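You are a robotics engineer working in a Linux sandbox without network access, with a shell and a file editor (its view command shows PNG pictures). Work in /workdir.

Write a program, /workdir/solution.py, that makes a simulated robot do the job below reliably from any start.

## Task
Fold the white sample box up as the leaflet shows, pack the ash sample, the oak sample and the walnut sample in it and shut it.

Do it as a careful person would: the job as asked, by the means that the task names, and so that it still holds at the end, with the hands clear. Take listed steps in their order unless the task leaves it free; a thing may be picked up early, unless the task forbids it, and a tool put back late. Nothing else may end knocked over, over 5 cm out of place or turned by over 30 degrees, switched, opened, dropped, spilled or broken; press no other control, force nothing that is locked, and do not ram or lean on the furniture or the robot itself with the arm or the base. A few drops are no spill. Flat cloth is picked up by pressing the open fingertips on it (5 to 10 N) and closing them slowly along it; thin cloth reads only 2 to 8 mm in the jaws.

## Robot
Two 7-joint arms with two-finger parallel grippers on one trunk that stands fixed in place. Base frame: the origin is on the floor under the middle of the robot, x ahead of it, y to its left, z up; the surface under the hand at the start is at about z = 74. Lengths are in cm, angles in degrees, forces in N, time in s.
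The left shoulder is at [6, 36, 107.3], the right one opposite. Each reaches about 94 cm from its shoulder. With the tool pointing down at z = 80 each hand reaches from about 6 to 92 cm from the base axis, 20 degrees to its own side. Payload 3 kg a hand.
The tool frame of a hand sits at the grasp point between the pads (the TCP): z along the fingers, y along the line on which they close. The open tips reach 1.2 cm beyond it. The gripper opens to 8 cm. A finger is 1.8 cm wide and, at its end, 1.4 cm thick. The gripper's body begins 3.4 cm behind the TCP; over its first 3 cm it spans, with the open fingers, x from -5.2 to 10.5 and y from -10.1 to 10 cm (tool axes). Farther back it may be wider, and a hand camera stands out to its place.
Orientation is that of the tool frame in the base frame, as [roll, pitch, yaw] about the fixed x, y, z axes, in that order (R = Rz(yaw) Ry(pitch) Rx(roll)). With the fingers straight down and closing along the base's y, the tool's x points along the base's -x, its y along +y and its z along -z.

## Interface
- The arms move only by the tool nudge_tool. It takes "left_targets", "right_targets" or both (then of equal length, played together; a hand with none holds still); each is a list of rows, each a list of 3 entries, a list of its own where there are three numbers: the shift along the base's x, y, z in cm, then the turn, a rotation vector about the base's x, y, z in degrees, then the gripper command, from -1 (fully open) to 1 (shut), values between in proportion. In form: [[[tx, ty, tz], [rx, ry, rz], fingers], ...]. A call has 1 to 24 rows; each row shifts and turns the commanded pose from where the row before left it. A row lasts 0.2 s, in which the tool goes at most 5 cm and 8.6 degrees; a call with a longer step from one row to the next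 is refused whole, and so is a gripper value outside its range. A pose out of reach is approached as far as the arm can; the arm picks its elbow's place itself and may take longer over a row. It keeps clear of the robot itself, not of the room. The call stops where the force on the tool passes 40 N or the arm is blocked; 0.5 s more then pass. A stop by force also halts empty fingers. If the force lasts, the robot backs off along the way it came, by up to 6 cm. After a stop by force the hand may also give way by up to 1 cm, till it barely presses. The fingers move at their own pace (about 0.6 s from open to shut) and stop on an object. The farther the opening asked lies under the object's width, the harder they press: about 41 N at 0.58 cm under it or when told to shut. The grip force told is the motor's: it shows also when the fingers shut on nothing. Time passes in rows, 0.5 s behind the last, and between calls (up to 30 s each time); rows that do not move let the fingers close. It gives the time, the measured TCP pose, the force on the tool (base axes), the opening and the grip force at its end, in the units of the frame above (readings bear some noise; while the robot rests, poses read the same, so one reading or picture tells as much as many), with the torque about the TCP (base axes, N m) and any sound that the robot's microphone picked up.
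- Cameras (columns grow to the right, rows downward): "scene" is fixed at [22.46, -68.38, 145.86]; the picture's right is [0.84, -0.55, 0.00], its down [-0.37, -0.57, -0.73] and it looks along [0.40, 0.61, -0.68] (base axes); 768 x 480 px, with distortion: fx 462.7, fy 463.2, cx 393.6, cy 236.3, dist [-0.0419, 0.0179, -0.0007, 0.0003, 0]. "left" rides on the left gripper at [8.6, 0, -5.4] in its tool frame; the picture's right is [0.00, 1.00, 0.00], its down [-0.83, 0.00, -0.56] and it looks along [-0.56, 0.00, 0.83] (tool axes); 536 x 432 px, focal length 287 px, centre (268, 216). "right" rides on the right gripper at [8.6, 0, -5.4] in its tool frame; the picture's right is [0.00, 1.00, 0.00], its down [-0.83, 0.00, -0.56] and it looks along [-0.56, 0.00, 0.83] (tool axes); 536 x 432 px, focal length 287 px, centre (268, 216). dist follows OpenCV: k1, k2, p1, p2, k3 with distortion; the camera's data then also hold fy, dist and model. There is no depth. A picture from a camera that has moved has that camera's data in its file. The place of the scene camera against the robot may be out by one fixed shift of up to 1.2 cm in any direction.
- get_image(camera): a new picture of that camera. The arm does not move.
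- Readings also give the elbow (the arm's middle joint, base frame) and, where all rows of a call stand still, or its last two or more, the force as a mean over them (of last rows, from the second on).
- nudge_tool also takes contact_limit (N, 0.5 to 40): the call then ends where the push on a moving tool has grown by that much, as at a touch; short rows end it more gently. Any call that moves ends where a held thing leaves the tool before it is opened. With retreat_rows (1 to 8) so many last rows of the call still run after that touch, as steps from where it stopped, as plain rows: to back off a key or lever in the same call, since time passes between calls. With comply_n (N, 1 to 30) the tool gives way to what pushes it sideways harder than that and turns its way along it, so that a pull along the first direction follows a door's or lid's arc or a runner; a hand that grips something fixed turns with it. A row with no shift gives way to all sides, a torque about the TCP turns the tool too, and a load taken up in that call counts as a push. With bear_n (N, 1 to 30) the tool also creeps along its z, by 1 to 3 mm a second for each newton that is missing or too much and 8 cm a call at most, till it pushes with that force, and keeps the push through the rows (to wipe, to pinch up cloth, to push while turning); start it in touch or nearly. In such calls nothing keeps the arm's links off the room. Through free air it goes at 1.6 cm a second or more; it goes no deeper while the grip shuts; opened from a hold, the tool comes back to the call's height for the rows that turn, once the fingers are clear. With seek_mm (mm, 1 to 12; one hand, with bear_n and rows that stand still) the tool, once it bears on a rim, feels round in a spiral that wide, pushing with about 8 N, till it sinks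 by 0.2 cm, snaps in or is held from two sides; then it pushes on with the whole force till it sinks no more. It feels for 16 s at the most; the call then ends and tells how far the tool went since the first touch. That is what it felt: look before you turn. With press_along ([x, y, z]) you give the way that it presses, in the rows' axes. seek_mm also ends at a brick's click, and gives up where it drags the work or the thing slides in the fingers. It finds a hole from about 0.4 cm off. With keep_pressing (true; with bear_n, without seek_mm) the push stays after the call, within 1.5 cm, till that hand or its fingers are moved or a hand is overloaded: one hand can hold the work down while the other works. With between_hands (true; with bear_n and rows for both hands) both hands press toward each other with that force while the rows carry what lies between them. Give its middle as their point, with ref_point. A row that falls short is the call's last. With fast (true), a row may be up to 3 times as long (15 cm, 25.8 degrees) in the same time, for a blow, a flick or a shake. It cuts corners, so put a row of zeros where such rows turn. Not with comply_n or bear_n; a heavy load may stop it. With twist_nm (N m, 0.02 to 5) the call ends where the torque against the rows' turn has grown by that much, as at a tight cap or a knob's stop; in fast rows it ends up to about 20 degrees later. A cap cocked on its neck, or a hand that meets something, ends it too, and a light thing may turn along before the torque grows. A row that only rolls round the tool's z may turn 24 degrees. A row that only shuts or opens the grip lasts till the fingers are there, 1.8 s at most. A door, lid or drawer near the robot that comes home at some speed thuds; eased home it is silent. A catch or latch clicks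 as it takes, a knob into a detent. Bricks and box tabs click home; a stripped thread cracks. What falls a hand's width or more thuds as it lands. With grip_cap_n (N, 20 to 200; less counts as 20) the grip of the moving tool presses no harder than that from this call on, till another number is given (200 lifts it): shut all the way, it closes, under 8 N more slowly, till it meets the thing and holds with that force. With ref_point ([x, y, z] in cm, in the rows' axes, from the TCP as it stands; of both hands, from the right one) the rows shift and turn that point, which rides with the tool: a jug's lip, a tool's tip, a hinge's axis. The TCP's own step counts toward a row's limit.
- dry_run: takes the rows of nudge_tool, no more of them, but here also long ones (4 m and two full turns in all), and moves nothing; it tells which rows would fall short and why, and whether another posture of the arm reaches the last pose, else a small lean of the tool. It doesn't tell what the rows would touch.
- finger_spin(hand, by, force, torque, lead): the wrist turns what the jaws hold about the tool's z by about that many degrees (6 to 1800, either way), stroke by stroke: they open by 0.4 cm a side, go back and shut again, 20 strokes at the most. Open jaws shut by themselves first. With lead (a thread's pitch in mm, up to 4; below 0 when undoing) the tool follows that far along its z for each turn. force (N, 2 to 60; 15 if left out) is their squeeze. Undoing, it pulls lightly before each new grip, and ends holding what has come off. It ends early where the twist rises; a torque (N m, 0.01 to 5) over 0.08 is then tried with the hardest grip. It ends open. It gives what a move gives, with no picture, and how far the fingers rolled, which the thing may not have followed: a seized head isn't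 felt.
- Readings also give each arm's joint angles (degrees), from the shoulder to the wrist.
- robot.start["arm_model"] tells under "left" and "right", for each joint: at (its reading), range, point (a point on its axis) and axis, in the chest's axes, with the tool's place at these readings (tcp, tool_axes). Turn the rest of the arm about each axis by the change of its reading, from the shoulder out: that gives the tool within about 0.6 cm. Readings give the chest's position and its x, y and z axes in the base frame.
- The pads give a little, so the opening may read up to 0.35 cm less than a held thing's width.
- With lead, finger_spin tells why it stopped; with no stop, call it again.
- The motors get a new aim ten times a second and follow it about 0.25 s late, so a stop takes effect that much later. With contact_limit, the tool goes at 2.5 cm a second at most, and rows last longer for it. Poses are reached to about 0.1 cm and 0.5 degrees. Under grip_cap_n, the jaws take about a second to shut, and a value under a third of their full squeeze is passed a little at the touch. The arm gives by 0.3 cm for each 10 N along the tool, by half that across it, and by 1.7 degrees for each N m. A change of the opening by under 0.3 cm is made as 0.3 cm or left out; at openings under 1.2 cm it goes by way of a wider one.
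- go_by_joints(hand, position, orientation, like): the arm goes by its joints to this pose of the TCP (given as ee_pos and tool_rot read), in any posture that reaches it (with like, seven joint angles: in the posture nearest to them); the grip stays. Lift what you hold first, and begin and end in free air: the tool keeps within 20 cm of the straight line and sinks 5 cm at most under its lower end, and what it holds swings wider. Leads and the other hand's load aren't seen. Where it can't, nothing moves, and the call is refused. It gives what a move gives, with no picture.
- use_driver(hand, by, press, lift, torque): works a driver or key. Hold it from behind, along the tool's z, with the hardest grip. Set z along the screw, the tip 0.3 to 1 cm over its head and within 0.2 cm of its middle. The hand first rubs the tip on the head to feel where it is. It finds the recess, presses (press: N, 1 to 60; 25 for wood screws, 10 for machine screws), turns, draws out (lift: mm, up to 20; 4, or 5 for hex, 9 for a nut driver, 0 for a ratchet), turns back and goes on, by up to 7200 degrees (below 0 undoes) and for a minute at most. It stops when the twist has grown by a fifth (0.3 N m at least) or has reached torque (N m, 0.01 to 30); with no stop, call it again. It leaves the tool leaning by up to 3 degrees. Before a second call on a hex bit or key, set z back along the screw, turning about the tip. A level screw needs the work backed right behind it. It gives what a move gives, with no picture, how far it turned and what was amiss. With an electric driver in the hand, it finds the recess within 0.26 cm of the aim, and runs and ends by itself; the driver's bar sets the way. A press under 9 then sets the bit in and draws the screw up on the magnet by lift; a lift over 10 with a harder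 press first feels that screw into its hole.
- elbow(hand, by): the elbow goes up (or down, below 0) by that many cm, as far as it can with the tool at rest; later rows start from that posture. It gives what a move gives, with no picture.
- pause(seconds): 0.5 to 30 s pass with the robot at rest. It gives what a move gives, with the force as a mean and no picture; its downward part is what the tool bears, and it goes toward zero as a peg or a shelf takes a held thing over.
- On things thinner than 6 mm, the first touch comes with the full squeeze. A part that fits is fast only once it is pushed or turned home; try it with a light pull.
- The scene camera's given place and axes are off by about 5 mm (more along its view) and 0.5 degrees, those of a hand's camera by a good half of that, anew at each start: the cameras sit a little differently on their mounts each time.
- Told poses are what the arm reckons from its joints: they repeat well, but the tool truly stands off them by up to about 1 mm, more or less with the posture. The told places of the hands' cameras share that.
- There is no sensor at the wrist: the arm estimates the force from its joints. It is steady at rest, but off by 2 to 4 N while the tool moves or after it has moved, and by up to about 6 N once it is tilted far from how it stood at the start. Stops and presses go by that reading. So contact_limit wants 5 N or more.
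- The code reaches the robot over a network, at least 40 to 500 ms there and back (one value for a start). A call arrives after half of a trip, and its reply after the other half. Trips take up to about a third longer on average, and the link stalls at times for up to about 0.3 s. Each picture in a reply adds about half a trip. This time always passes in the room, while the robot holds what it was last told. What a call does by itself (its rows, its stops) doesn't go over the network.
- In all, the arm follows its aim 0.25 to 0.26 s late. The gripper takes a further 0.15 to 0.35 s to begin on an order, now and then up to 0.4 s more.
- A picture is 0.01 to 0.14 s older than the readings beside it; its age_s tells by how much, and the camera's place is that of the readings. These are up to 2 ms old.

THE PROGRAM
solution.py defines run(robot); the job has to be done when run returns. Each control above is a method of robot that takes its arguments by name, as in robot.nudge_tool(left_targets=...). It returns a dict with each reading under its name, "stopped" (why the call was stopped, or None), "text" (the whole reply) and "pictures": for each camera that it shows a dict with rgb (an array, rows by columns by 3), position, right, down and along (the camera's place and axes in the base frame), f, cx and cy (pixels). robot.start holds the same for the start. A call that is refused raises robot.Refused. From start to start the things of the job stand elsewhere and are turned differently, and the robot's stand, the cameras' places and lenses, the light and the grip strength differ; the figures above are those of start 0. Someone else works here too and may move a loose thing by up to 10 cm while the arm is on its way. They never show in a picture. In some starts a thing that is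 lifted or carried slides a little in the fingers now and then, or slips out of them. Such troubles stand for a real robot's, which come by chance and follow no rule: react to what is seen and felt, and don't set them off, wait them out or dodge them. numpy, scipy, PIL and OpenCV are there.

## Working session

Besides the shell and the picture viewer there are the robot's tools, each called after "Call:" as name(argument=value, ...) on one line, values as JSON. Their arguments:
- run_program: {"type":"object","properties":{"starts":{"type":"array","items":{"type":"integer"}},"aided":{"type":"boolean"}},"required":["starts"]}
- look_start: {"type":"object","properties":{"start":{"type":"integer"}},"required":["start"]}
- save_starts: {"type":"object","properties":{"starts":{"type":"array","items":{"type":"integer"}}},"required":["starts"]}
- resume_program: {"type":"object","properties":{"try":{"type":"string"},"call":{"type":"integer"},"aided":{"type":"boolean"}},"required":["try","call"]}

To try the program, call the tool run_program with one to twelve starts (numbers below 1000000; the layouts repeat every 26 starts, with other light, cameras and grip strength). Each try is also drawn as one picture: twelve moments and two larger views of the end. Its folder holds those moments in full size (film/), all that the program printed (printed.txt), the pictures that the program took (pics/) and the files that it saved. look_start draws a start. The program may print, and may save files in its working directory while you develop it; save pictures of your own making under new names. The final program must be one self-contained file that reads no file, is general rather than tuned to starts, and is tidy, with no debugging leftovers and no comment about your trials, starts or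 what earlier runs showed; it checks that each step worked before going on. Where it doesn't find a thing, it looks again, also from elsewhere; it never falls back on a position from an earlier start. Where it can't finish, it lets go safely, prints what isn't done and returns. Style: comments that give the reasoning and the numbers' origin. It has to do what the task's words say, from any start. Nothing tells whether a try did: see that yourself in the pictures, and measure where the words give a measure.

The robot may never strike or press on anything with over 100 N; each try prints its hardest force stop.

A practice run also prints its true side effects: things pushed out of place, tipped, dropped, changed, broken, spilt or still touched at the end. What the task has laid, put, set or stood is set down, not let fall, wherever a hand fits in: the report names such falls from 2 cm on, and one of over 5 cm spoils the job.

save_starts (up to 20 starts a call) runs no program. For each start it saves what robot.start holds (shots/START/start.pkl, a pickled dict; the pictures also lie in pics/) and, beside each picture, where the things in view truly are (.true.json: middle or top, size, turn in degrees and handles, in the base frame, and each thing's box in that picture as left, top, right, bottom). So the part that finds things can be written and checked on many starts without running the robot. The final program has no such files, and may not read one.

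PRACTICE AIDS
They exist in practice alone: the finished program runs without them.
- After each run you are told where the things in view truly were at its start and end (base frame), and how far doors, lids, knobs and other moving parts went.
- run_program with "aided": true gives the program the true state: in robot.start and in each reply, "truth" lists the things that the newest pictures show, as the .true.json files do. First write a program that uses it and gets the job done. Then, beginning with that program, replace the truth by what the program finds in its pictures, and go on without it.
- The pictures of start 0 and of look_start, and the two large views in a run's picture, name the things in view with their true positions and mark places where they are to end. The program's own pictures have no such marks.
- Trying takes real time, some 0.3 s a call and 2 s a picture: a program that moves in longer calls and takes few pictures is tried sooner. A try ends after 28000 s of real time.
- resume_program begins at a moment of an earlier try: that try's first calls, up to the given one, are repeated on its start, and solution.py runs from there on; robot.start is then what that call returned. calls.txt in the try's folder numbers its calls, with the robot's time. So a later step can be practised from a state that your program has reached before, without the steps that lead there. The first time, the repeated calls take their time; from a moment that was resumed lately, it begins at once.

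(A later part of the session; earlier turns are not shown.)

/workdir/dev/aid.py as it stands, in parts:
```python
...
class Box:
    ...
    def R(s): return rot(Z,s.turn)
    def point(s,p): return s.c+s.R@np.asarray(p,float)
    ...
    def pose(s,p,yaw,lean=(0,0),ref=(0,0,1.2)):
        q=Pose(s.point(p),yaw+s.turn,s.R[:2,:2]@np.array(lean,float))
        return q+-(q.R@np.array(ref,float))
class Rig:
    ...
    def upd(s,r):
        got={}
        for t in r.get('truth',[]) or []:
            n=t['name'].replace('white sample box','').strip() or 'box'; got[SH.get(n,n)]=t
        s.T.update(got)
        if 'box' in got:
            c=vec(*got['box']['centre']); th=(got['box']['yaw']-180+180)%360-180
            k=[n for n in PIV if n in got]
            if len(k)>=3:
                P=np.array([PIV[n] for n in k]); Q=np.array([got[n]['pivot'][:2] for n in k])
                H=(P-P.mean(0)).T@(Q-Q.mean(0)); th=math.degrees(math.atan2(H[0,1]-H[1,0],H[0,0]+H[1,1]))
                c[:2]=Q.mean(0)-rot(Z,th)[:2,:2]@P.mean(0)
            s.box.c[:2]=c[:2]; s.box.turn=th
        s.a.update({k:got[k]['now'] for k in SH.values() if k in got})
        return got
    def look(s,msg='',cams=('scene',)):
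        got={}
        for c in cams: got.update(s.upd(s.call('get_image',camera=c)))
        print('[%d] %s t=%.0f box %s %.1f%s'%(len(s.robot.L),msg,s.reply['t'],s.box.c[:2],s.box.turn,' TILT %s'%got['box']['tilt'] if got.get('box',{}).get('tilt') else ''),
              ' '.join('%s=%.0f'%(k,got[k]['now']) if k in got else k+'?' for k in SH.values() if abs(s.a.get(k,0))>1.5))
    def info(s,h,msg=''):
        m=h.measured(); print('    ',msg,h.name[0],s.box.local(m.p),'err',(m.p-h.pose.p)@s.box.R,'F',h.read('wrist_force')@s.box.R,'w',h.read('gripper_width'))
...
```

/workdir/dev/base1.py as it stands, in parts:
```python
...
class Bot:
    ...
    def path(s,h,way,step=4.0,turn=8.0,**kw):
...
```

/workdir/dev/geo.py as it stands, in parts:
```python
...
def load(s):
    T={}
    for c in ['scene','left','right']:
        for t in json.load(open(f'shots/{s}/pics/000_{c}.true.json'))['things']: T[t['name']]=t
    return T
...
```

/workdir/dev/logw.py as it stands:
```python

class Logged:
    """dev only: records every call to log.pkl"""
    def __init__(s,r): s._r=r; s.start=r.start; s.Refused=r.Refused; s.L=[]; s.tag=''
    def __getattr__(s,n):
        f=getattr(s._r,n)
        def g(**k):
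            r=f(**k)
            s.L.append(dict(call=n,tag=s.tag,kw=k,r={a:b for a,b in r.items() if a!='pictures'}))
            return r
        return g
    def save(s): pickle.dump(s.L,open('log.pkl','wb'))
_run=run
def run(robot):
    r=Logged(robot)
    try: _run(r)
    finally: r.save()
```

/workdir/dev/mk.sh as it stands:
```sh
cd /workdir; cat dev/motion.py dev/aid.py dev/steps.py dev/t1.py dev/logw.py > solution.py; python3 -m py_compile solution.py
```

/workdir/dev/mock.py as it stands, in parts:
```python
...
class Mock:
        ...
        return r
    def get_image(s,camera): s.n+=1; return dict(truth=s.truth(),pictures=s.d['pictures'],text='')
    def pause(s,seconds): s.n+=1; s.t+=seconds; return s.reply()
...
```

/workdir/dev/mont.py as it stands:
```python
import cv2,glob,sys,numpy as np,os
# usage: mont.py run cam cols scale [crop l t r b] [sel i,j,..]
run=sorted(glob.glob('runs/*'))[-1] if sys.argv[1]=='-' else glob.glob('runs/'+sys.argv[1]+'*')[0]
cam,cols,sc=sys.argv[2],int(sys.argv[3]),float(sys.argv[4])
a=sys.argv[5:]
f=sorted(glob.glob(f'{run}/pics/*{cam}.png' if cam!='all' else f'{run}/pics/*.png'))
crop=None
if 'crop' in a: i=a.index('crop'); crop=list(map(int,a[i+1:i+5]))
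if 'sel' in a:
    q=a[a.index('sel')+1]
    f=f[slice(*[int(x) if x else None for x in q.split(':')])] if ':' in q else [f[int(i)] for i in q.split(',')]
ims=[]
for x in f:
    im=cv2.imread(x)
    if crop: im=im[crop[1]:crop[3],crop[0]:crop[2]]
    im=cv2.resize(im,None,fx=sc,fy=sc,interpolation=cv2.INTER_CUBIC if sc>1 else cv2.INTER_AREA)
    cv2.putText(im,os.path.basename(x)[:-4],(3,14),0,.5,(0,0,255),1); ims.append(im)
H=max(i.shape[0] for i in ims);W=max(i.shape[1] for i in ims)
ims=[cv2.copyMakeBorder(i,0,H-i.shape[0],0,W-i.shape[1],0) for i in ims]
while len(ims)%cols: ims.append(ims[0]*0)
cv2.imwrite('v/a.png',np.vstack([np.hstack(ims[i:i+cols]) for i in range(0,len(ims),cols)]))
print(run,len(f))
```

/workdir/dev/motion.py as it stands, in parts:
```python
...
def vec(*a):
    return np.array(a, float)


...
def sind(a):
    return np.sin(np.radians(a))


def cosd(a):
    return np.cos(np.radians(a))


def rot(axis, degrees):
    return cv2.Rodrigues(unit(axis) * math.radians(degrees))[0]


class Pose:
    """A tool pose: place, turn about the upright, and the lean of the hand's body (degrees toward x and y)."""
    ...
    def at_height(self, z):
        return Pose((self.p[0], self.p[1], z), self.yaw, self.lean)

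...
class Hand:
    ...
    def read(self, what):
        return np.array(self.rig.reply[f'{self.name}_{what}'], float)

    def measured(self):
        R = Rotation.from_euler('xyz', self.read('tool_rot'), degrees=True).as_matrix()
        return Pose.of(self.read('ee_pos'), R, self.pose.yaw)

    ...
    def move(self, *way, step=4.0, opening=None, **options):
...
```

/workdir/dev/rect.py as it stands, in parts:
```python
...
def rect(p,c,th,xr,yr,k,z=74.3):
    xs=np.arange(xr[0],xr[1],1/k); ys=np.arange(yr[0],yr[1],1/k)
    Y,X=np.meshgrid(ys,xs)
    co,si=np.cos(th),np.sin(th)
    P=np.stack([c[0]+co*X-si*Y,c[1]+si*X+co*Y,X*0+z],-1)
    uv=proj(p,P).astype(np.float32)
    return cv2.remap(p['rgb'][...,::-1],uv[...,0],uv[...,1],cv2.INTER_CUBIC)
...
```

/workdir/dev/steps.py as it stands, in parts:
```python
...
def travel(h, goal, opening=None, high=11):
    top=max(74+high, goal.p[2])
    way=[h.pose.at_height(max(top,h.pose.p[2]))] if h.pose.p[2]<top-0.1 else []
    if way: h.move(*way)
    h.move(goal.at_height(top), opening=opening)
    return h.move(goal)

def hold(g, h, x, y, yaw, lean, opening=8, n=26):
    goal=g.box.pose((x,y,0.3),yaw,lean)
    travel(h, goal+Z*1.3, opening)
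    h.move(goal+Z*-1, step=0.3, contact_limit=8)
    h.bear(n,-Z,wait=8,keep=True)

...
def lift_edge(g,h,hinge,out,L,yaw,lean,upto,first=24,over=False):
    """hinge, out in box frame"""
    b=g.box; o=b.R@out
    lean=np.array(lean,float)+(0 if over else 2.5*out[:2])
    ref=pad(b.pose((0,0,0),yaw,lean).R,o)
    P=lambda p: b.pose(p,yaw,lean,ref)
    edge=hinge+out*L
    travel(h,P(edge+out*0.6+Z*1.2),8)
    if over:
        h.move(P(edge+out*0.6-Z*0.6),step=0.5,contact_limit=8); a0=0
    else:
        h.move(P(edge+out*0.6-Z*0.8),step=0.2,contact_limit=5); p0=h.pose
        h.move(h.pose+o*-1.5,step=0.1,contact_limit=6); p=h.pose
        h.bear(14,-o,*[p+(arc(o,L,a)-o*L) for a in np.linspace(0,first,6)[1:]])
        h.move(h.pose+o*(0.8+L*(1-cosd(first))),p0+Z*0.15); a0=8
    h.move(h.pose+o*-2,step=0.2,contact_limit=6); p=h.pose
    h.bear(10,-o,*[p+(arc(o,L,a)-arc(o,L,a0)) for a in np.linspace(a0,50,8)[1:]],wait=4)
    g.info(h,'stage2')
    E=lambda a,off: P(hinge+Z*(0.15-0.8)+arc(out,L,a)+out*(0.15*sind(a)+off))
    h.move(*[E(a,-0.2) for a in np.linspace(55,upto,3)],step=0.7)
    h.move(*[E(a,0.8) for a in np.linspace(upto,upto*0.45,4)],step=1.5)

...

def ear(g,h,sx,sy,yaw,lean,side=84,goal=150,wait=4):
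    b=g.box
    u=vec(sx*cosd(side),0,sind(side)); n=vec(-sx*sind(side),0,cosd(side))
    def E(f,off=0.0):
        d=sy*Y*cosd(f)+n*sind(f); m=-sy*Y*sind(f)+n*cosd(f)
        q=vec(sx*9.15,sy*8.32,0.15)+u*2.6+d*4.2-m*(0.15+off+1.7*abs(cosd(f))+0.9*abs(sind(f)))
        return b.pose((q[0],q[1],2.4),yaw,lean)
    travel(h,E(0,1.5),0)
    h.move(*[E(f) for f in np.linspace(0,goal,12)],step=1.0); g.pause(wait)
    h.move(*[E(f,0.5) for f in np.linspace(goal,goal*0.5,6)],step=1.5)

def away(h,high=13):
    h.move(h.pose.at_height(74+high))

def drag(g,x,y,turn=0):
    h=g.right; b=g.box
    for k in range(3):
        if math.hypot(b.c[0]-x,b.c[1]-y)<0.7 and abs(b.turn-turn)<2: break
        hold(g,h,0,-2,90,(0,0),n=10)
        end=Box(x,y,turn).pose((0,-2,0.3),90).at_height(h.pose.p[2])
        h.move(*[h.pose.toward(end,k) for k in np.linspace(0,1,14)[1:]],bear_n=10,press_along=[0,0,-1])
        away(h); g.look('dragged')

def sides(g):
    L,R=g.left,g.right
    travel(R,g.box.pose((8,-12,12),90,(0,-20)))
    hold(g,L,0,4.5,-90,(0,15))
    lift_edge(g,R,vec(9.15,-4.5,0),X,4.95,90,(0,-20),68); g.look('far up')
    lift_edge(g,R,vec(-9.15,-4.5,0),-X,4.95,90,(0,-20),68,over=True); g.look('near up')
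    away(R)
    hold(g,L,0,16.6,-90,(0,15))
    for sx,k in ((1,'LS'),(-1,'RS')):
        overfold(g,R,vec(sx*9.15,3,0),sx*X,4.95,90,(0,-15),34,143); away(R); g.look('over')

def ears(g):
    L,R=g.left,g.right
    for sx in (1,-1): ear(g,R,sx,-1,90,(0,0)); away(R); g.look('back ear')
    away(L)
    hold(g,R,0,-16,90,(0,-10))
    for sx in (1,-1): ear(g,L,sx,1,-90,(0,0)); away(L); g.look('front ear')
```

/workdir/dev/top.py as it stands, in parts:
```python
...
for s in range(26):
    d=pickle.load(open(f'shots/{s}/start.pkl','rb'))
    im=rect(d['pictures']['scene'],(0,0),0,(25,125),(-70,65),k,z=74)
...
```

```bash
cd /workdir
cat > dev/top2.py <<'E'
import sys; sys.path.insert(0,'dev')
from rect import *
import pickle
OUT=np.array([(7.15,-34.1),(8.3,-29.85),(12.9,-27.8),(12.9,-18.9),(9.3,-14.2),(12.9,-14.2),(13.9,-12.2),(14.1,8.3),(13.9,12.2),(12.9,14.2),(9,14.2),(8.65,18.85)])
OUT=np.vstack([OUT,(OUT*[-1,1])[::-1]])
ims=[]; k=2.6
def px(p): return (int((50-p[1])*k),int((110-p[0])*k))
for s in range(26):
    d=pickle.load(open(f'shots/{s}/start.pkl','rb'))
    im=rect(d['pictures']['scene'],(0,0),0,(25,110),(-65,50),k,z=74)[::-1,::-1].copy()
    T={}
    for c in ['scene','left','right']:
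        for t in json.load(open(f'shots/{s}/pics/000_{c}.true.json'))['things']: T[t['name']]=t
    b=T['white sample box']; th=np.radians(b['yaw']-180); R=np.array([[np.cos(th),-np.sin(th)],[np.sin(th),np.cos(th)]])
    P=OUT@R.T+b['centre'][:2]
    cv2.polylines(im,[np.array([px(p) for p in P])],True,(255,0,0),1)
    for x in (40,60,80): cv2.line(im,px((x,50)),px((x,40)),(255,0,0),1)
    cv2.line(im,px((110,0)),px((100,0)),(255,0,0),1)
    cv2.putText(im,str(s),(3,18),0,.7,(0,0,255),2); ims.append(im)
    print(s,'box',b['centre'][:2],round((b['yaw']-180+180)%360-180),'xmin %.0f xmax %.0f'%(P[:,0].min(),P[:,0].max()),*['%s%s'%(n[0],np.round(T[n]['centre'][:2]).astype(int)) for n in('ash sample','oak sample','walnut sample','leaflet') if n in T])
ims+=[ims[0]*0]*4
cv2.imwrite('v/a.png',np.vstack([np.hstack(ims[i:i+5]) for i in range(0,30,5)]))
E
python3 dev/top2.py
```

```text
0 box [65.9, -13.1] -14 xmin 47 xmax 82 a[55 17] o[68 16] w[89 15]
1 box [66.2, -1.2] -47 xmin 36 xmax 86 a[46 34] o[54 22] w[83 24]
2 box [61.4, -13.2] -18 xmin 41 xmax 78 a[54 20] o[70 25] w[78  9]
3 box [62.6, -19.1] 1 xmin 48 xmax 77 a[60  8] o[59 18] w[76 13]
4 box [62.4, -9.8] -30 xmin 37 xmax 81 a[54 34] o[60 22] w[81 24] l[96 -8]
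5 box [67.9, -18.3] -24 xmin 45 xmax 86 a[53 13] o[81 13] w[67 14]
6 box [62.7, -19.0] 0 xmin 49 xmax 77 a[53 11] o[63 10] w[83 11]
7 box [69.6, -23.3] -20 xmin 48 xmax 87 a[62  9] o[71  9] w[82  1]
8 box [71.3, -13.1] 9 xmin 56 xmax 88 a[67 25] o[59  8] w[84 17]
9 box [68.7, -14.1] 10 xmin 53 xmax 86 a[55 11] o[64 14] w[78 18]
10 box [52.4, -2.3] -16 xmin 32 xmax 69 a[82 20] o[59 27] w[70 22]
11 box [64.1, -5.2] 13 xmin 48 xmax 83 a[46 20] o[62 25] w[72 22]
12 box [70.9, -8.8] 8 xmin 55 xmax 88 a[63 22] o[72 20] w[84 24]
13 box [68.7, -22.4] -5 xmin 53 xmax 84 a[60 20] o[50  5] w[82 16]
14 box [61.2, -22.4] -20 xmin 40 xmax 78 a[63 11] o[48  3] w[78  4]
15 box [67.1, -4.6] 7 xmin 52 xmax 83 a[64 26] o[76 24] w[90  9]
16 box [62.7, -13.7] -12 xmin 44 xmax 79 a[56 15] o[74 15] w[75 29]
17 box [66.1, -19.1] 21 xmin 49 xmax 88 a[57  6] o[70 10] w[87  4]
18 box [70.2, -5.5] 17 xmin 53 xmax 91 a[63 22] o[70 26] w[92 29]
19 box [67.7, -22.8] -29 xmin 43 xmax 86 a[61  6] o[64 30] w[85 20]
20 box [65.9, -14.5] -28 xmin 41 xmax 84 a[56 10] o[68 16] w[82 12]
21 box [65.9, -15.5] -11 xmin 48 xmax 82 a[66 10] o[69 21] w[81  7]
22 box [68.2, -22.3] -11 xmin 50 xmax 84 a[63 12] o[91 20] w[79  1]
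23 box [68.0, -24.0] 14 xmin 52 xmax 87 a[66 11] o[75 11] w[54  3]
24 box [61.1, -23.8] -27 xmin 37 xmax 79 a[70  3] o[53 11] w[85 12]
25 box [65.9, -24.8] -26 xmin 42 xmax 84 a[52  1] o[65  6] w[80  0]
```

View /workdir/v/a.png

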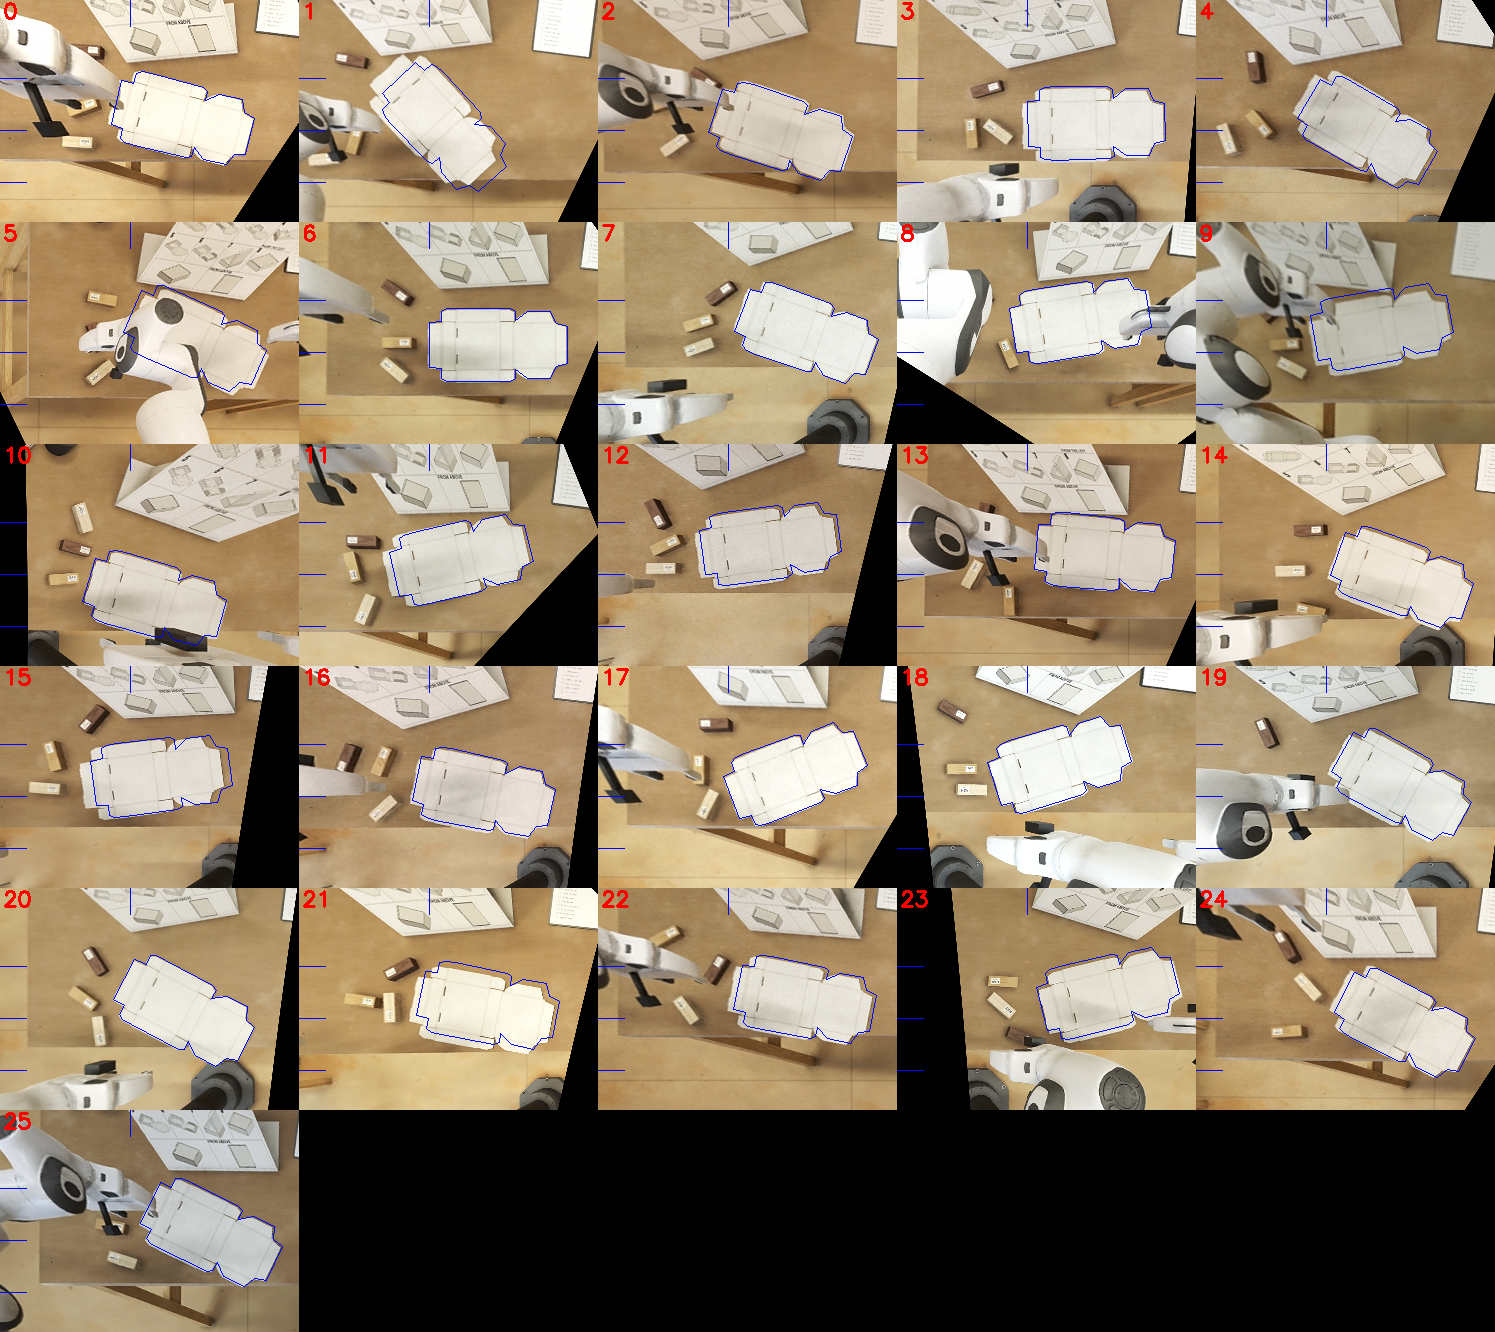

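```bash
cd /workdir; python3 - <<'E'
import re
s=open('dev/steps.py').read()
a=s.index('def drag('); b=s.index('def sides(')
s=s[:a]+'''def shove(g,h,at,out,goals,yaw,opening=0):
    half=(1.4 if abs(out[0]) else 0.9)
    P=lambda b,off: b.pose(at+out*(half+off),yaw)
    travel(h,P(g.box,1.2)+Z*1.0,opening,high=6)
    if h.move(P(g.box,1.2)+Z*-0.3,step=0.2,contact_limit=5): z=g.tipz
    else: z=g.tipz=h.pose.p[2]
    h.move(h.pose.at_height(z+0.03))
    h.move(*[P(b,0).at_height(z+0.03) for b in [g.box]+goals],step=0.6,contact_limit=12); g.info(h,'shoved')
    h.move(P(goals[-1],0.8).at_height(z+0.3)); away(h,9)

def swung(b,pivot,by):
    p=b.point((0,pivot,0)); c=p+rot(Z,by)@(b.c-p)
    return Box(c[0],c[1],b.turn+by)

def place(g,x,y):
    g.tipz=75.3; b=g.box
    for k in range(8):
        err=[x-b.point((0,v,0))[0] for v in (6,-26)]
        if max(map(abs,err))>1.0:
            i=int(abs(err[1])>abs(err[0])); v,piv=((6,-26),(-26,6))[i]; s=-np.sign(err[i])
            want=math.degrees(math.asin(np.clip((b.point((0,piv,0))[0]-x)/(v-piv),-0.8,0.8)))
            by=want-b.turn
            h,yaw=((g.left,-90),(g.right,90))[i]
            shove(g,h,vec(s*(14.1,12.9)[i],v,0),s*X,[swung(b,piv,by*k) for k in np.linspace(0,1,7)[1:]],yaw)
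            if i==0: h.move(Pose((50,30,90),-90))
        elif abs(y-b.c[1])>1.5:
            d=y-b.c[1]
            if d>0: shove(g,g.right,vec(0,-34.1,0),-Y,[Box(x,y,0)],90,8)
            else: shove(g,g.left,vec(0,19.15,0),Y,[Box(x,y,0)],-90,8)
        else: break
        g.look('shoved')

'''+s[b:]
s=s.replace("68,over=True)","68)")
open('dev/steps.py','w').write(s)
E
cat > dev/t1.py <<'E'
def run(robot):
    g=Rig(robot); g.look('start')
    place(g,49,-4)
    sides(g); ears(g)
E
sh dev/mk.sh; python3 dev/mock.py 49,-4,0
```

```text
mock done 85 calls 174 s
```

Call:
run_program(starts=[10], aided=true)

```text
start 10: the program ran to its end; ended at 215 s after 112 calls; force stops 2, the hardest at 40 N; side effects: sample box lid is still touched; picture: runs/018_start10/film.png
truly, at the start (base frame, cm): white sample box middle [52.4, -2.3, 74.1], turned 164.0 degrees; ash sample middle [82.0, 19.7, 74.8], turned 18.0 degrees; white sample box inside top [52.3, -2.4, 74.3], turned 164.0 degrees; oak sample middle [59.0, 27.0, 74.8], turned -86.0 degrees; walnut sample middle [70.5, 22.2, 74.8], turned -104.0 degrees; white sample box back wall middle [49.3, -12.9, 74.1], turned to -0.0 degrees (shut 90.0, open 0.0); white sample box right back ear middle [38.2, -9.7, 74.1], turned to 0.0 degrees (shut 90.0, open 0.0); white sample box right side middle [41.2, 1.0, 74.1], turned to -0.0 degrees (shut 90.0, open 0.0); white sample box left back ear middle [60.4, -16.1, 74.1], turned to 0.0 degrees (shut 90.0, open 0.0); white sample box left side middle [63.5, -5.5, 74.1], turned to 0.0 degrees (shut 90.0, open 0.0); white sample box lid middle [46.3, -23.1, 74.1], turned to -0.0 degrees (shut 90.0, open 0.0); white sample box front wall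 middle [55.5, 8.4, 74.1], turned to -0.0 degrees (shut 90.0, open 0.0); white sample box right lid wing middle [36.1, -20.5, 74.1], turned to 0.0 degrees (shut 90.0, open 0.0); white sample box right front ear middle [44.4, 11.8, 74.1], turned to -0.0 degrees (shut 90.0, open 0.0); white sample box wall top middle [56.3, 11.1, 74.1], turned to -0.0 degrees (shut 90.0, open 0.0); white sample box left lid wing middle [56.4, -26.4, 74.1], turned to 0.0 degrees (shut 90.0, open 0.0)
truly, at the end (base frame, cm): white sample box middle [48.8, -3.2, 74.2], turned 179.0 degrees; ash sample middle [82.0, 19.7, 74.8], turned 18.0 degrees; white sample box inside top [48.8, -3.3, 74.3], turned 179.0 degrees; oak sample middle [59.0, 27.0, 74.8], turned -86.0 degrees; walnut sample middle [70.5, 22.2, 74.8], turned -104.0 degrees; white sample box back wall middle [48.5, -14.3, 74.1], turned to -0.1 degrees (shut 90.0, open 0.0); white sample box lid middle [48.3, -24.9, 74.1], turned to 0.1 degrees (shut 90.0, open 0.0); white sample box left back ear middle [55.7, -12.6, 77.1], turned to 69.0 degrees (shut 90.0, open 0.0); white sample box left lid wing middle [58.8, -25.5, 74.2], turned to 0.2 degrees (shut 90.0, open 0.0); white sample box right lid wing middle [37.6, -25.0, 74.1], turned to 0.1 degrees (shut 90.0, open 0.0); white sample box right back ear middle [36.9, -14.0, 74.2], turned to 0.0 degrees (shut 90.0, open 0.0); white sample box right front ear middle [37.4, 8.3, 74.2], turned to 1.1 degrees (shut 90.0, open 0.0); white sample box front wall middle [49.0, 8.0, 74.2], turned to 0.0 degrees (shut 90.0, open 0.0); white sample box wall top middle [49.1, 10.7, 74.2], turned to -0.0 degrees (shut 90.0, open 0.0); white sample box inner wall middle [49.1, 13.5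, 74.2], turned to 0.0 degrees (shut 90.0, open 0.0); white sample box left front ear middle [55.8, 5.3, 77.2], turned to 83.0 degrees (shut 90.0, open 0.0)
truly, parts that move: white sample box back wall turns from 90 (shut) to 0 (open) degrees: -0 at the start, -0.1 to 0.2 on the way, -0.1 at the end; white sample box right back ear turns from 90 (shut) to 0 (open) degrees: 0 at the start, 0 to 0 on the way, 0 at the end; white sample box right side turns from 90 (shut) to 0 (open) degrees: -0 at the start, -0 to 1 on the way, 0.9 at the end; white sample box left back ear turns from 90 (shut) to 0 (open) degrees: 0 at the start, -6.8 to 69.1 on the way, 69 at the end; white sample box left side turns from 90 (shut) to 0 (open) degrees: 0 at the start, -0.1 to 139.2 on the way, 76.9 at the end; white sample box lid turns from 90 (shut) to 0 (open) degrees: -0 at the start, -0.2 to 0.1 on the way, 0.1 at the end; white sample box front wall turns from 90 (shut) to 0 (open) degrees: -0 at the start, -0.1 to -0 on the way, 0 at the end; white sample box right lid wing turns from 90 (shut) to 0 (open) degrees: 0 at the start, -0.6 to 0.1 on the way, 0.1 at the end
[1] start t=0 box [52.4  -2.25] -16.1 
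     shoved l [10.13  8.07  1.2 ] err [-0.02 -0.01 -0.02] F [ 1.43  0.83 -0.3 ] w 0.0
[10] shoved t=17 box [48.2  -1.62] -8.4 
     shoved r [ -9.52 -27.72   1.23] err [0.05 0.   0.01] F [-2.54 -0.58  1.7 ] w 0.0
[18] shoved t=31 box [49.55 -1.45] -1.6 
     shoved l [-1.05 17.45  1.25] err [ 0.   -0.03 -0.02] F [ 0.48  0.71 -0.2 ] w 8.01
[26] shoved t=40 box [49.45 -4.05] 0.3 
     stage2 r [ 8.17 -4.97  4.97] err [0. 0. 0.] F [ 3.49 -1.72  1.  ] w 8.01
[45] far up t=69 box [49.15 -4.25] -1.0 LS=30
     stage2 r [-7.75 -4.73  4.87] err [0. 0. 0.] F [-3.2  -0.05  0.  ] w 8.01
[57] near up t=88 box [49.55 -4.25] 0.3 LS=30
   ! 61 stopped in row 3 (left hand): the force on the tool passed its limit at 40 N (the readings are from after the stop); the commanded pose is now the measured one
     over r [2.27 2.67 4.21] err [ 0.26 -0.02  0.34] F [4.7  0.57 8.4 ] w 8.01
[68] held t=118 box [49.52 -4.25] 0.2 LS=139 LFE=-7 LBE=-7
[71] over t=121 box [49.52 -4.25] 0.2 LS=83
     over r [-2.06  2.7   3.85] err [-0.05  0.01 -0.02] F [-1.6  0.5  1.2] w 8.01
[76] held t=142 box [49.52 -4.25] 0.2 LS=83
[79] over t=144 box [49.52 -4.25] 0.2 LS=83
   ! 82 stopped in row 16 (left hand): the force on the tool passed its limit at 40 N (the readings are from after the stop); the commanded pose is now the measured one
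[86] back ear t=160 box [48.67 -3.12] -1.3 LS=76 LBE=69
[93] back ear t=175 box [48.72 -3.17] -1.2 LS? LBE=69
[105] front ear t=198 box [48.7 -3.2] -1.0 LS? LFE=83 LBE=69
[112] front ear t=215 box [48.8 -3.2] -1.0 LS? LFE? LBE=69
```

```bash
cd /workdir; cat > dev/both.py <<'E'
import pickle,numpy as np,sys,glob
np.set_printoptions(suppress=True,linewidth=250,precision=1)
run=sorted(glob.glob('runs/*'))[-1] if sys.argv[1]=='-' else glob.glob('runs/'+sys.argv[1]+'*')[0]
L=pickle.load(open(run+'/log.pkl','rb'))
sel=[i for a in sys.argv[2:] for i in range(int(a.split(':')[0]),int(a.split(':')[-1])+1)]
for i,l in enumerate(L,1):
    r=l['r']
    if 'left_ee_pos' in r and i in sel: print(i,round(r['t']),*['%s%s %s %s'%(h[0].upper() if h+'_targets' in l['kw'] else h[0],' '.join('%.2f'%v for v in r[h+'_ee_pos']),np.array(r[h+'_wrist_force']),r[h+'_gripper_width']) for h in ('left','right')],'STOP' if r['stopped'] else '')
E
python3 dev/both.py - 33:62 80:84; python3 dev/mont.py - scene 3 0.55 sel 4:10
```

```text
33 49 L49.51 0.73 75.74 [-0.7  1.5  0.4] 8.01 r57.45 -16.46 87.12 [-2.5 -0.5  2.5] 0.0 STOP
34 52 L49.52 0.72 75.69 [-2.8  6.4 26.7] 7.98 r57.41 -16.45 87.15 [-2.4 -0.6  2.6] 0.0 
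35 53 l49.52 0.71 75.69 [-2.   5.4 24.6] 7.98 R60.13 -8.96 85.04 [-0.4  0.8  1.9] 8.01 
36 54 l49.52 0.71 75.69 [-2.9  6.9 27.6] 7.98 R60.16 -8.94 76.55 [-1.7 -0.8  0.8] 8.01 
37 56 l49.52 0.71 75.69 [-2.4  6.2 26.7] 7.98 R60.08 -8.91 75.63 [-2.7 -2.1  3.2] 8.01 STOP
38 58 l49.52 0.70 75.69 [-2.4  6.2 26.8] 7.98 R59.58 -8.93 75.64 [ 0.4 -0.2  3.3] 8.01 STOP
39 61 l49.31 0.59 75.66 [-5.   4.6 25.3] 7.98 R58.25 -8.97 77.60 [-2.1  0.5 -0.8] 8.01 
40 62 l49.32 0.59 75.66 [-6.   4.5 26.3] 7.98 R60.09 -8.95 75.78 [-0.9  1.6  0.5] 8.01 
41 64 l49.32 0.59 75.66 [-5.7  4.5 26.3] 7.98 R59.22 -8.91 75.84 [-1.2 -1.2  1.6] 8.01 STOP
42 66 l49.30 0.55 75.66 [-5.8  3.8 26. ] 7.98 R57.65 -8.97 78.97 [ 3.5 -1.7  1. ] 8.01 
43 68 l49.30 0.55 75.66 [-5.8  3.7 25.9] 7.98 R56.53 -8.95 79.31 [4.1 0.5 3.1] 8.01 
44 69 l49.31 0.55 75.66 [-5.7  3.3 26. ] 7.98 R59.65 -8.87 77.06 [-1.5  0.6  2.3] 8.01 
46 70 l49.31 0.55 75.66 [-5.4  3.6 25.1] 7.98 R59.62 -8.85 84.97 [-2.6 -0.1  1.7] 8.01 
47 72 l49.32 0.54 75.66 [-5.4  3.4 25.7] 7.98 R38.20 -8.88 84.96 [-0.8 -0.1  2.5] 8.01 
48 74 l49.32 0.54 75.66 [-5.4  2.4 25.3] 7.98 R38.23 -8.91 76.44 [-0.7  0.5  1.3] 8.01 
49 76 l49.33 0.54 75.66 [-5.2  3.2 25.7] 7.98 R38.21 -8.85 75.59 [-3.9  1.8  1.9] 8.01 STOP
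50 77 l49.33 0.54 75.66 [-5.4  3.  26. ] 7.98 R38.39 -8.86 75.58 [-4.  -0.6  2.3] 8.01 STOP
51 80 l49.54 0.58 75.68 [ 0.2  1.8 24.5] 7.98 R40.19 -8.91 77.57 [-1.3 -1.   1.9] 8.01 
52 81 l49.54 0.58 75.68 [ 0.   2.  24.8] 7.98 R38.21 -8.82 75.79 [-1.4  1.8  2.4] 8.01 
53 83 l49.56 0.58 75.68 [ 0.2  2.2 24.5] 7.98 R39.47 -8.85 75.78 [-1.9  1.4  2. ] 8.01 STOP
54 86 l49.56 0.58 75.68 [ 0.3  2.2 25. ] 7.98 R41.32 -8.85 78.87 [-3.2  0.   0. ] 8.01 
55 87 l49.56 0.58 75.68 [ 0.3  2.2 25.2] 7.98 R42.13 -9.05 79.27 [-2.6 -0.9  2.9] 8.01 
56 88 l49.56 0.58 75.68 [-0.4  2.7 26.3] 7.98 R38.74 -9.02 77.14 [-1.7  2.1  1.7] 8.01 
58 90 l49.56 0.58 75.68 [ 0.   2.7 26.1] 7.98 R38.73 -8.96 86.96 [-2.3 -0.4  3.2] 8.01 
59 91 L49.40 0.71 83.89 [-0.1  1.6  0.1] 8.01 r38.77 -8.99 86.99 [-0.9  0.6  0.4] 8.01 
60 92 L49.39 12.60 83.88 [ 0.   1.3 -0.2] 8.01 r38.77 -8.99 86.99 [-1.9 -0.7  3.3] 8.01 
61 94 L49.42 12.64 75.74 [ 0.   0.8 -0.5] 7.98 r38.77 -9.03 86.99 [-1.1  0.9  1.9] 8.01 STOP
62 95 L49.42 12.63 75.73 [ 1.2  1.5 -1.3] 8.01 r38.76 -9.02 87.00 [-1.4  0.1  2.3] 8.01 STOP
80 146 l49.44 12.58 75.67 [-2.8  4.8 26. ] 8.01 R62.27 -16.67 84.90 [-3.1 -1.4  1.8] 0.0 
81 148 l49.44 12.58 75.67 [-2.3  4.3 25.3] 8.01 R62.28 -16.74 77.54 [-2.4 -1.   3.9] 0.0 
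82 151 l49.45 12.91 75.70 [-0.1  0.4  2.8] 8.01 R55.16 -14.95 78.06 [-3.   0.   2.1] 0.0 STOP
83 156 l49.47 12.89 75.69 [-0.6  2.1  3. ] 8.01 r55.18 -15.01 78.05 [-2.7  0.2  1.3] 0.0 
84 159 l49.48 12.91 75.69 [-0.3  1.9  2.7] 8.01 R55.48 -15.59 77.66 [-2.3 -0.2  2.1] 0.0 
runs/018_start10 6
```

```bash
cd /workdir; cat > dev/t1.py <<'E'
def run(robot):
    g=Rig(robot,(-90,90)); g.look('start',('scene','right','left')); h=g.right; b=g.box
    sx,sy,side=1,-1,84
    u=vec(sx*cosd(side),0,sind(side)); n=vec(-sx*sind(side),0,cosd(side))
    def E(f,off=0.0):
        d=sy*Y*cosd(f)+n*sind(f); m=-sy*Y*sind(f)+n*cosd(f)
        q=vec(sx*9.15,sy*8.32,0.15)+u*2.6+d*4.2-m*(0.15+off+1.7*abs(cosd(f))+0.9*abs(sind(f)))
        return b.pose((q[0],q[1],2.4),90,(0,0))
    for f in (0,20,40,55,65,75,85,95,110):
        ok=h.move(E(f),step=0.7); g.info(h,str(f)); print('      left',g.left.read('wrist_force')); g.look('',('scene','right'))
        if not ok: break
E
sh dev/mk.sh
```

```text
(no output)
```

Call:
resume_program(try="018_start10", call=81, aided=true)

```text
start 10: the program ran to its end; ended at 158 s after 24 calls; force stops 2, the hardest at 40 N; side effects: sample box inner is still touched; sample box left back ear is still touched; picture: runs/019_start10/film.png
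truly, at the start (base frame, cm): white sample box middle [52.4, -2.3, 74.1], turned 164.0 degrees; ash sample middle [82.0, 19.7, 74.8], turned 18.0 degrees; white sample box inside top [52.3, -2.4, 74.3], turned 164.0 degrees; oak sample middle [59.0, 27.0, 74.8], turned -86.0 degrees; walnut sample middle [70.5, 22.2, 74.8], turned -104.0 degrees; white sample box back wall middle [49.3, -12.9, 74.1], turned to -0.0 degrees (shut 90.0, open 0.0); white sample box right back ear middle [38.2, -9.7, 74.1], turned to 0.0 degrees (shut 90.0, open 0.0); white sample box right side middle [41.2, 1.0, 74.1], turned to -0.0 degrees (shut 90.0, open 0.0); white sample box left back ear middle [60.4, -16.1, 74.1], turned to 0.0 degrees (shut 90.0, open 0.0); white sample box left side middle [63.5, -5.5, 74.1], turned to 0.0 degrees (shut 90.0, open 0.0); white sample box lid middle [46.3, -23.1, 74.1], turned to -0.0 degrees (shut 90.0, open 0.0); white sample box front wall middle [55.5, 8.4, 74.1], turned to -0.0 degrees (shut 90.0, open 0.0); white sample box right lid wing middle [36.1, -20.5, 74.1], turned to 0.0 degrees (shut 90.0, open 0.0); white sample box right front ear middle [44.4, 11.8, 74.1], turned to -0.0 degrees (shut 90.0, open 0.0); white sample box wall top middle [56.3, 11.1, 74.1], turned to -0.0 degrees (shut 90.0, open 0.0); white sample box left lid wing middle [56.4, -26.4, 74.1], turned to 0.0 degrees (shut 90.0, open 0.0)
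truly, at the end (base frame, cm): white sample box middle [47.6, -3.0, 74.1], turned 175.0 degrees; ash sample middle [82.0, 19.7, 74.8], turned 18.0 degrees; white sample box inside top [47.6, -3.2, 74.3], turned 175.0 degrees; oak sample middle [59.0, 27.0, 74.8], turned -86.0 degrees; walnut sample middle [70.5, 22.2, 74.8], turned -104.0 degrees; white sample box inner wall middle [49.0, 13.6, 74.1], turned to 0.2 degrees (shut 90.0, open 0.0); white sample box left back ear middle [53.9, -13.7, 76.7], turned to 49.9 degrees (shut 90.0, open 0.0); white sample box wall top middle [48.8, 10.8, 74.2], turned to -0.2 degrees (shut 90.0, open 0.0); white sample box front wall middle [48.6, 8.1, 74.2], turned to 0.0 degrees (shut 90.0, open 0.0); white sample box back wall middle [46.7, -14.1, 74.1], turned to 0.0 degrees (shut 90.0, open 0.0); white sample box left front ear middle [57.8, 7.4, 76.6], turned to -0.8 degrees (shut 90.0, open 0.0); white sample box left lid wing middle [56.3, -25.9, 74.2], turned to 0.2 degrees (shut 90.0, open 0.0); white sample box left side middle [56.8, -3.8, 76.6], turned to 87.4 degrees (shut 90.0, open 0.0); white sample box lid middle [45.8, -24.7, 74.1], turned to -0.0 degrees (shut 90.0, open 0.0); white sample box right front ear middle [37.0, 9.2, 74.3], turned to 1.2 degrees (shut 90.0, open 0.0); white sample box right back ear middle [35.1, -13.1, 74.2], turned to 0.0 degrees (shut 90.0, open 0.0)
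truly, parts that move: white sample box back wall turns from 90 (shut) to 0 (open) degrees: -0 at the start, -11.6 to 0.2 on the way, 0 at the end; white sample box right back ear turns from 90 (shut) to 0 (open) degrees: 0 at the start, 0 to 0 on the way, 0 at the end; white sample box right side turns from 90 (shut) to 0 (open) degrees: -0 at the start, -0 to 1 on the way, 0.9 at the end; white sample box left back ear turns from 90 (shut) to 0 (open) degrees: 0 at the start, -6.8 to 53 on the way, 49.9 at the end; white sample box left side turns from 90 (shut) to 0 (open) degrees: 0 at the start, -0.1 to 139.2 on the way, 87.4 at the end; white sample box lid turns from 90 (shut) to 0 (open) degrees: -0 at the start, -0.2 to 9.2 on the way, -0 at the end; white sample box front wall turns from 90 (shut) to 0 (open) degrees: -0 at the start, -0.1 to 2.2 on the way, 0 at the end; white sample box right lid wing turns from 90 (shut) to 0 (open) degrees: 0 at the start, -0.6 to 0 on the way, -0.3 at the end
[3] start t=148 box [49.52 -4.25] 0.2 LS=83
     0 r [ 11.28 -12.5    3.71] err [0.02 0.02 0.11] F [ 0.1 -0.4  2.6] w 0.0
      left [-1.9  4.2 24.9]
[6]  t=149 box [49.52 -4.25] 0.2 LS=83 LBE=5
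     20 r [  9.92 -12.99   3.71] err [ 0.   -0.02  0.11] F [-0.8 -0.7  2.3] w 0.0
      left [-2.2  4.3 24.6]
[9]  t=150 box [49.52 -4.25] 0.2 LS=94 LBE=11
     40 r [  8.37 -12.81   3.75] err [0.08 0.03 0.15] F [2.7  0.29 1.5 ] w 0.0
      left [-2.1  4.1 24.9]
[12]  t=152 box [49.42 -4.26] -0.1 TILT 1 LS=101 LBE=23 BW=-3 LID=2
     55 r [  7.32 -12.49   3.86] err [ 0.26 -0.23  0.26] F [ 4.71 -3.89  6.6 ] w 0.0
      left [-2.1  4.7 25. ]
[15]  t=154 box [49.18 -4.26] -0.7 TILT 1 LS=102 LBE=35 BW=-7 LID=5
     65 r [  6.7  -12.05   3.97] err [ 0.36 -0.43  0.37] F [ 7.31 -8.61  5.7 ] w 0.0
      left [-2.9  5.9 25.2]
[18]  t=155 box [48.89 -4.16] -2.0 TILT 2 LS=102 RFE=2 LBE=44 FW=2 BW=-9 LID=7
     75 r [  6.26 -11.67   4.09] err [ 0.5  -0.85  0.49] F [  7.68 -16.24   7.3 ] w 0.0
      left [-3.4  8.  25.7]
[21]  t=156 box [48.45 -3.97] -3.1 TILT 2 LS=101 RFE=2 LBE=50 FW=2 BW=-12 LID=9
   ! 22 stopped in row 3 (left hand): the force on the tool passed its limit at 40 N (the readings are from after the stop); the commanded pose is now the measured one
     85 r [  6.21 -11.18   4.12] err [0. 0. 0.] F [-0.84 -1.15  3.  ] w 0.0
      left [-0.4  2.2  1.5]
[24]  t=157 box [47.59 -3.05] -4.6 LS=88 LBE=50
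```

```bash
cd /workdir
python3 - <<'E'
s=open('dev/steps.py').read()
a=s.index('def ear('); b=s.index('def away(')
s=s[:a]+'''def ear(g,h,sx,sy,goal=150,wait=4):
    b=g.box
    def E(f,off=0.0):
        d=vec(-sx*sind(f),sy*cosd(f),0); m=vec(sx*cosd(f),sy*sind(f),0)
        early=np.clip((105-f)/30,0,1)
        tip=vec(sx*9.25,sy*8.32,1.0+(1-early)*0.6)+d*4.2+m*(0.15+off+0.9*abs(cosd(f))+1.4*abs(sind(f)))
        return b.pose(tip,0,m[:2]*early*(8+9*abs(sind(f))))
    travel(h,E(0,1.5),0)
    h.move(*[E(f) for f in np.linspace(0,goal,11)],step=1.3,contact_limit=15); g.info(h,'ear'); g.look('ear held',('scene',h.name)); g.pause(wait)
    h.move(*[E(f,0.5) for f in np.linspace(goal,105,4)],step=1.5)

'''+s[b:]
s=s.replace("ear(g,R,sx,-1,90,(0,0))","ear(g,R,sx,-1)").replace("ear(g,L,sx,1,-90,(0,0))","ear(g,L,sx,1)")
s=s.replace("(0 if over else 2.5*out[:2])","(12 if over else 2.5)*out[:2]")
s=s.replace("h.move(P(edge+out*0.6-Z*0.6),step=0.5,contact_limit=8); a0=0","h.move(P(edge+out*0.6-Z*0.9),step=0.5,contact_limit=8); a0=0")
s=s.replace("-X,4.95,90,(0,-20),68)","-X,4.95,90,(0,-15),68,over=True)")
s=s.replace("""    if way: h.move(*way)
""","""    if way: h.move(*way); h.pose=h.measured()
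""")
s=s.replace("""    h.move(h.pose.at_height(74+high))
""","""    h.move(h.pose.at_height(74+high)); h.pose=h.measured()
""")
s=s.replace("hold(g,L,0,16.6,-90,(0,15))","hold(g,L,0,16.6,-90,(0,15),n=20)").replace("hold(g,R,0,-16,90,(0,-10))","hold(g,R,0,-19,90,(0,-10),n=18)")
open('dev/steps.py','w').write(s)
E
cat > dev/t1.py <<'E'
def run(robot):
    g=Rig(robot,(-90,90)); g.look('start')
    sides(g); ears(g)
E
sh dev/mk.sh; python3 dev/mock.py 49,-4,0 018 25
```

```text
mock done 92 calls 166 s
```

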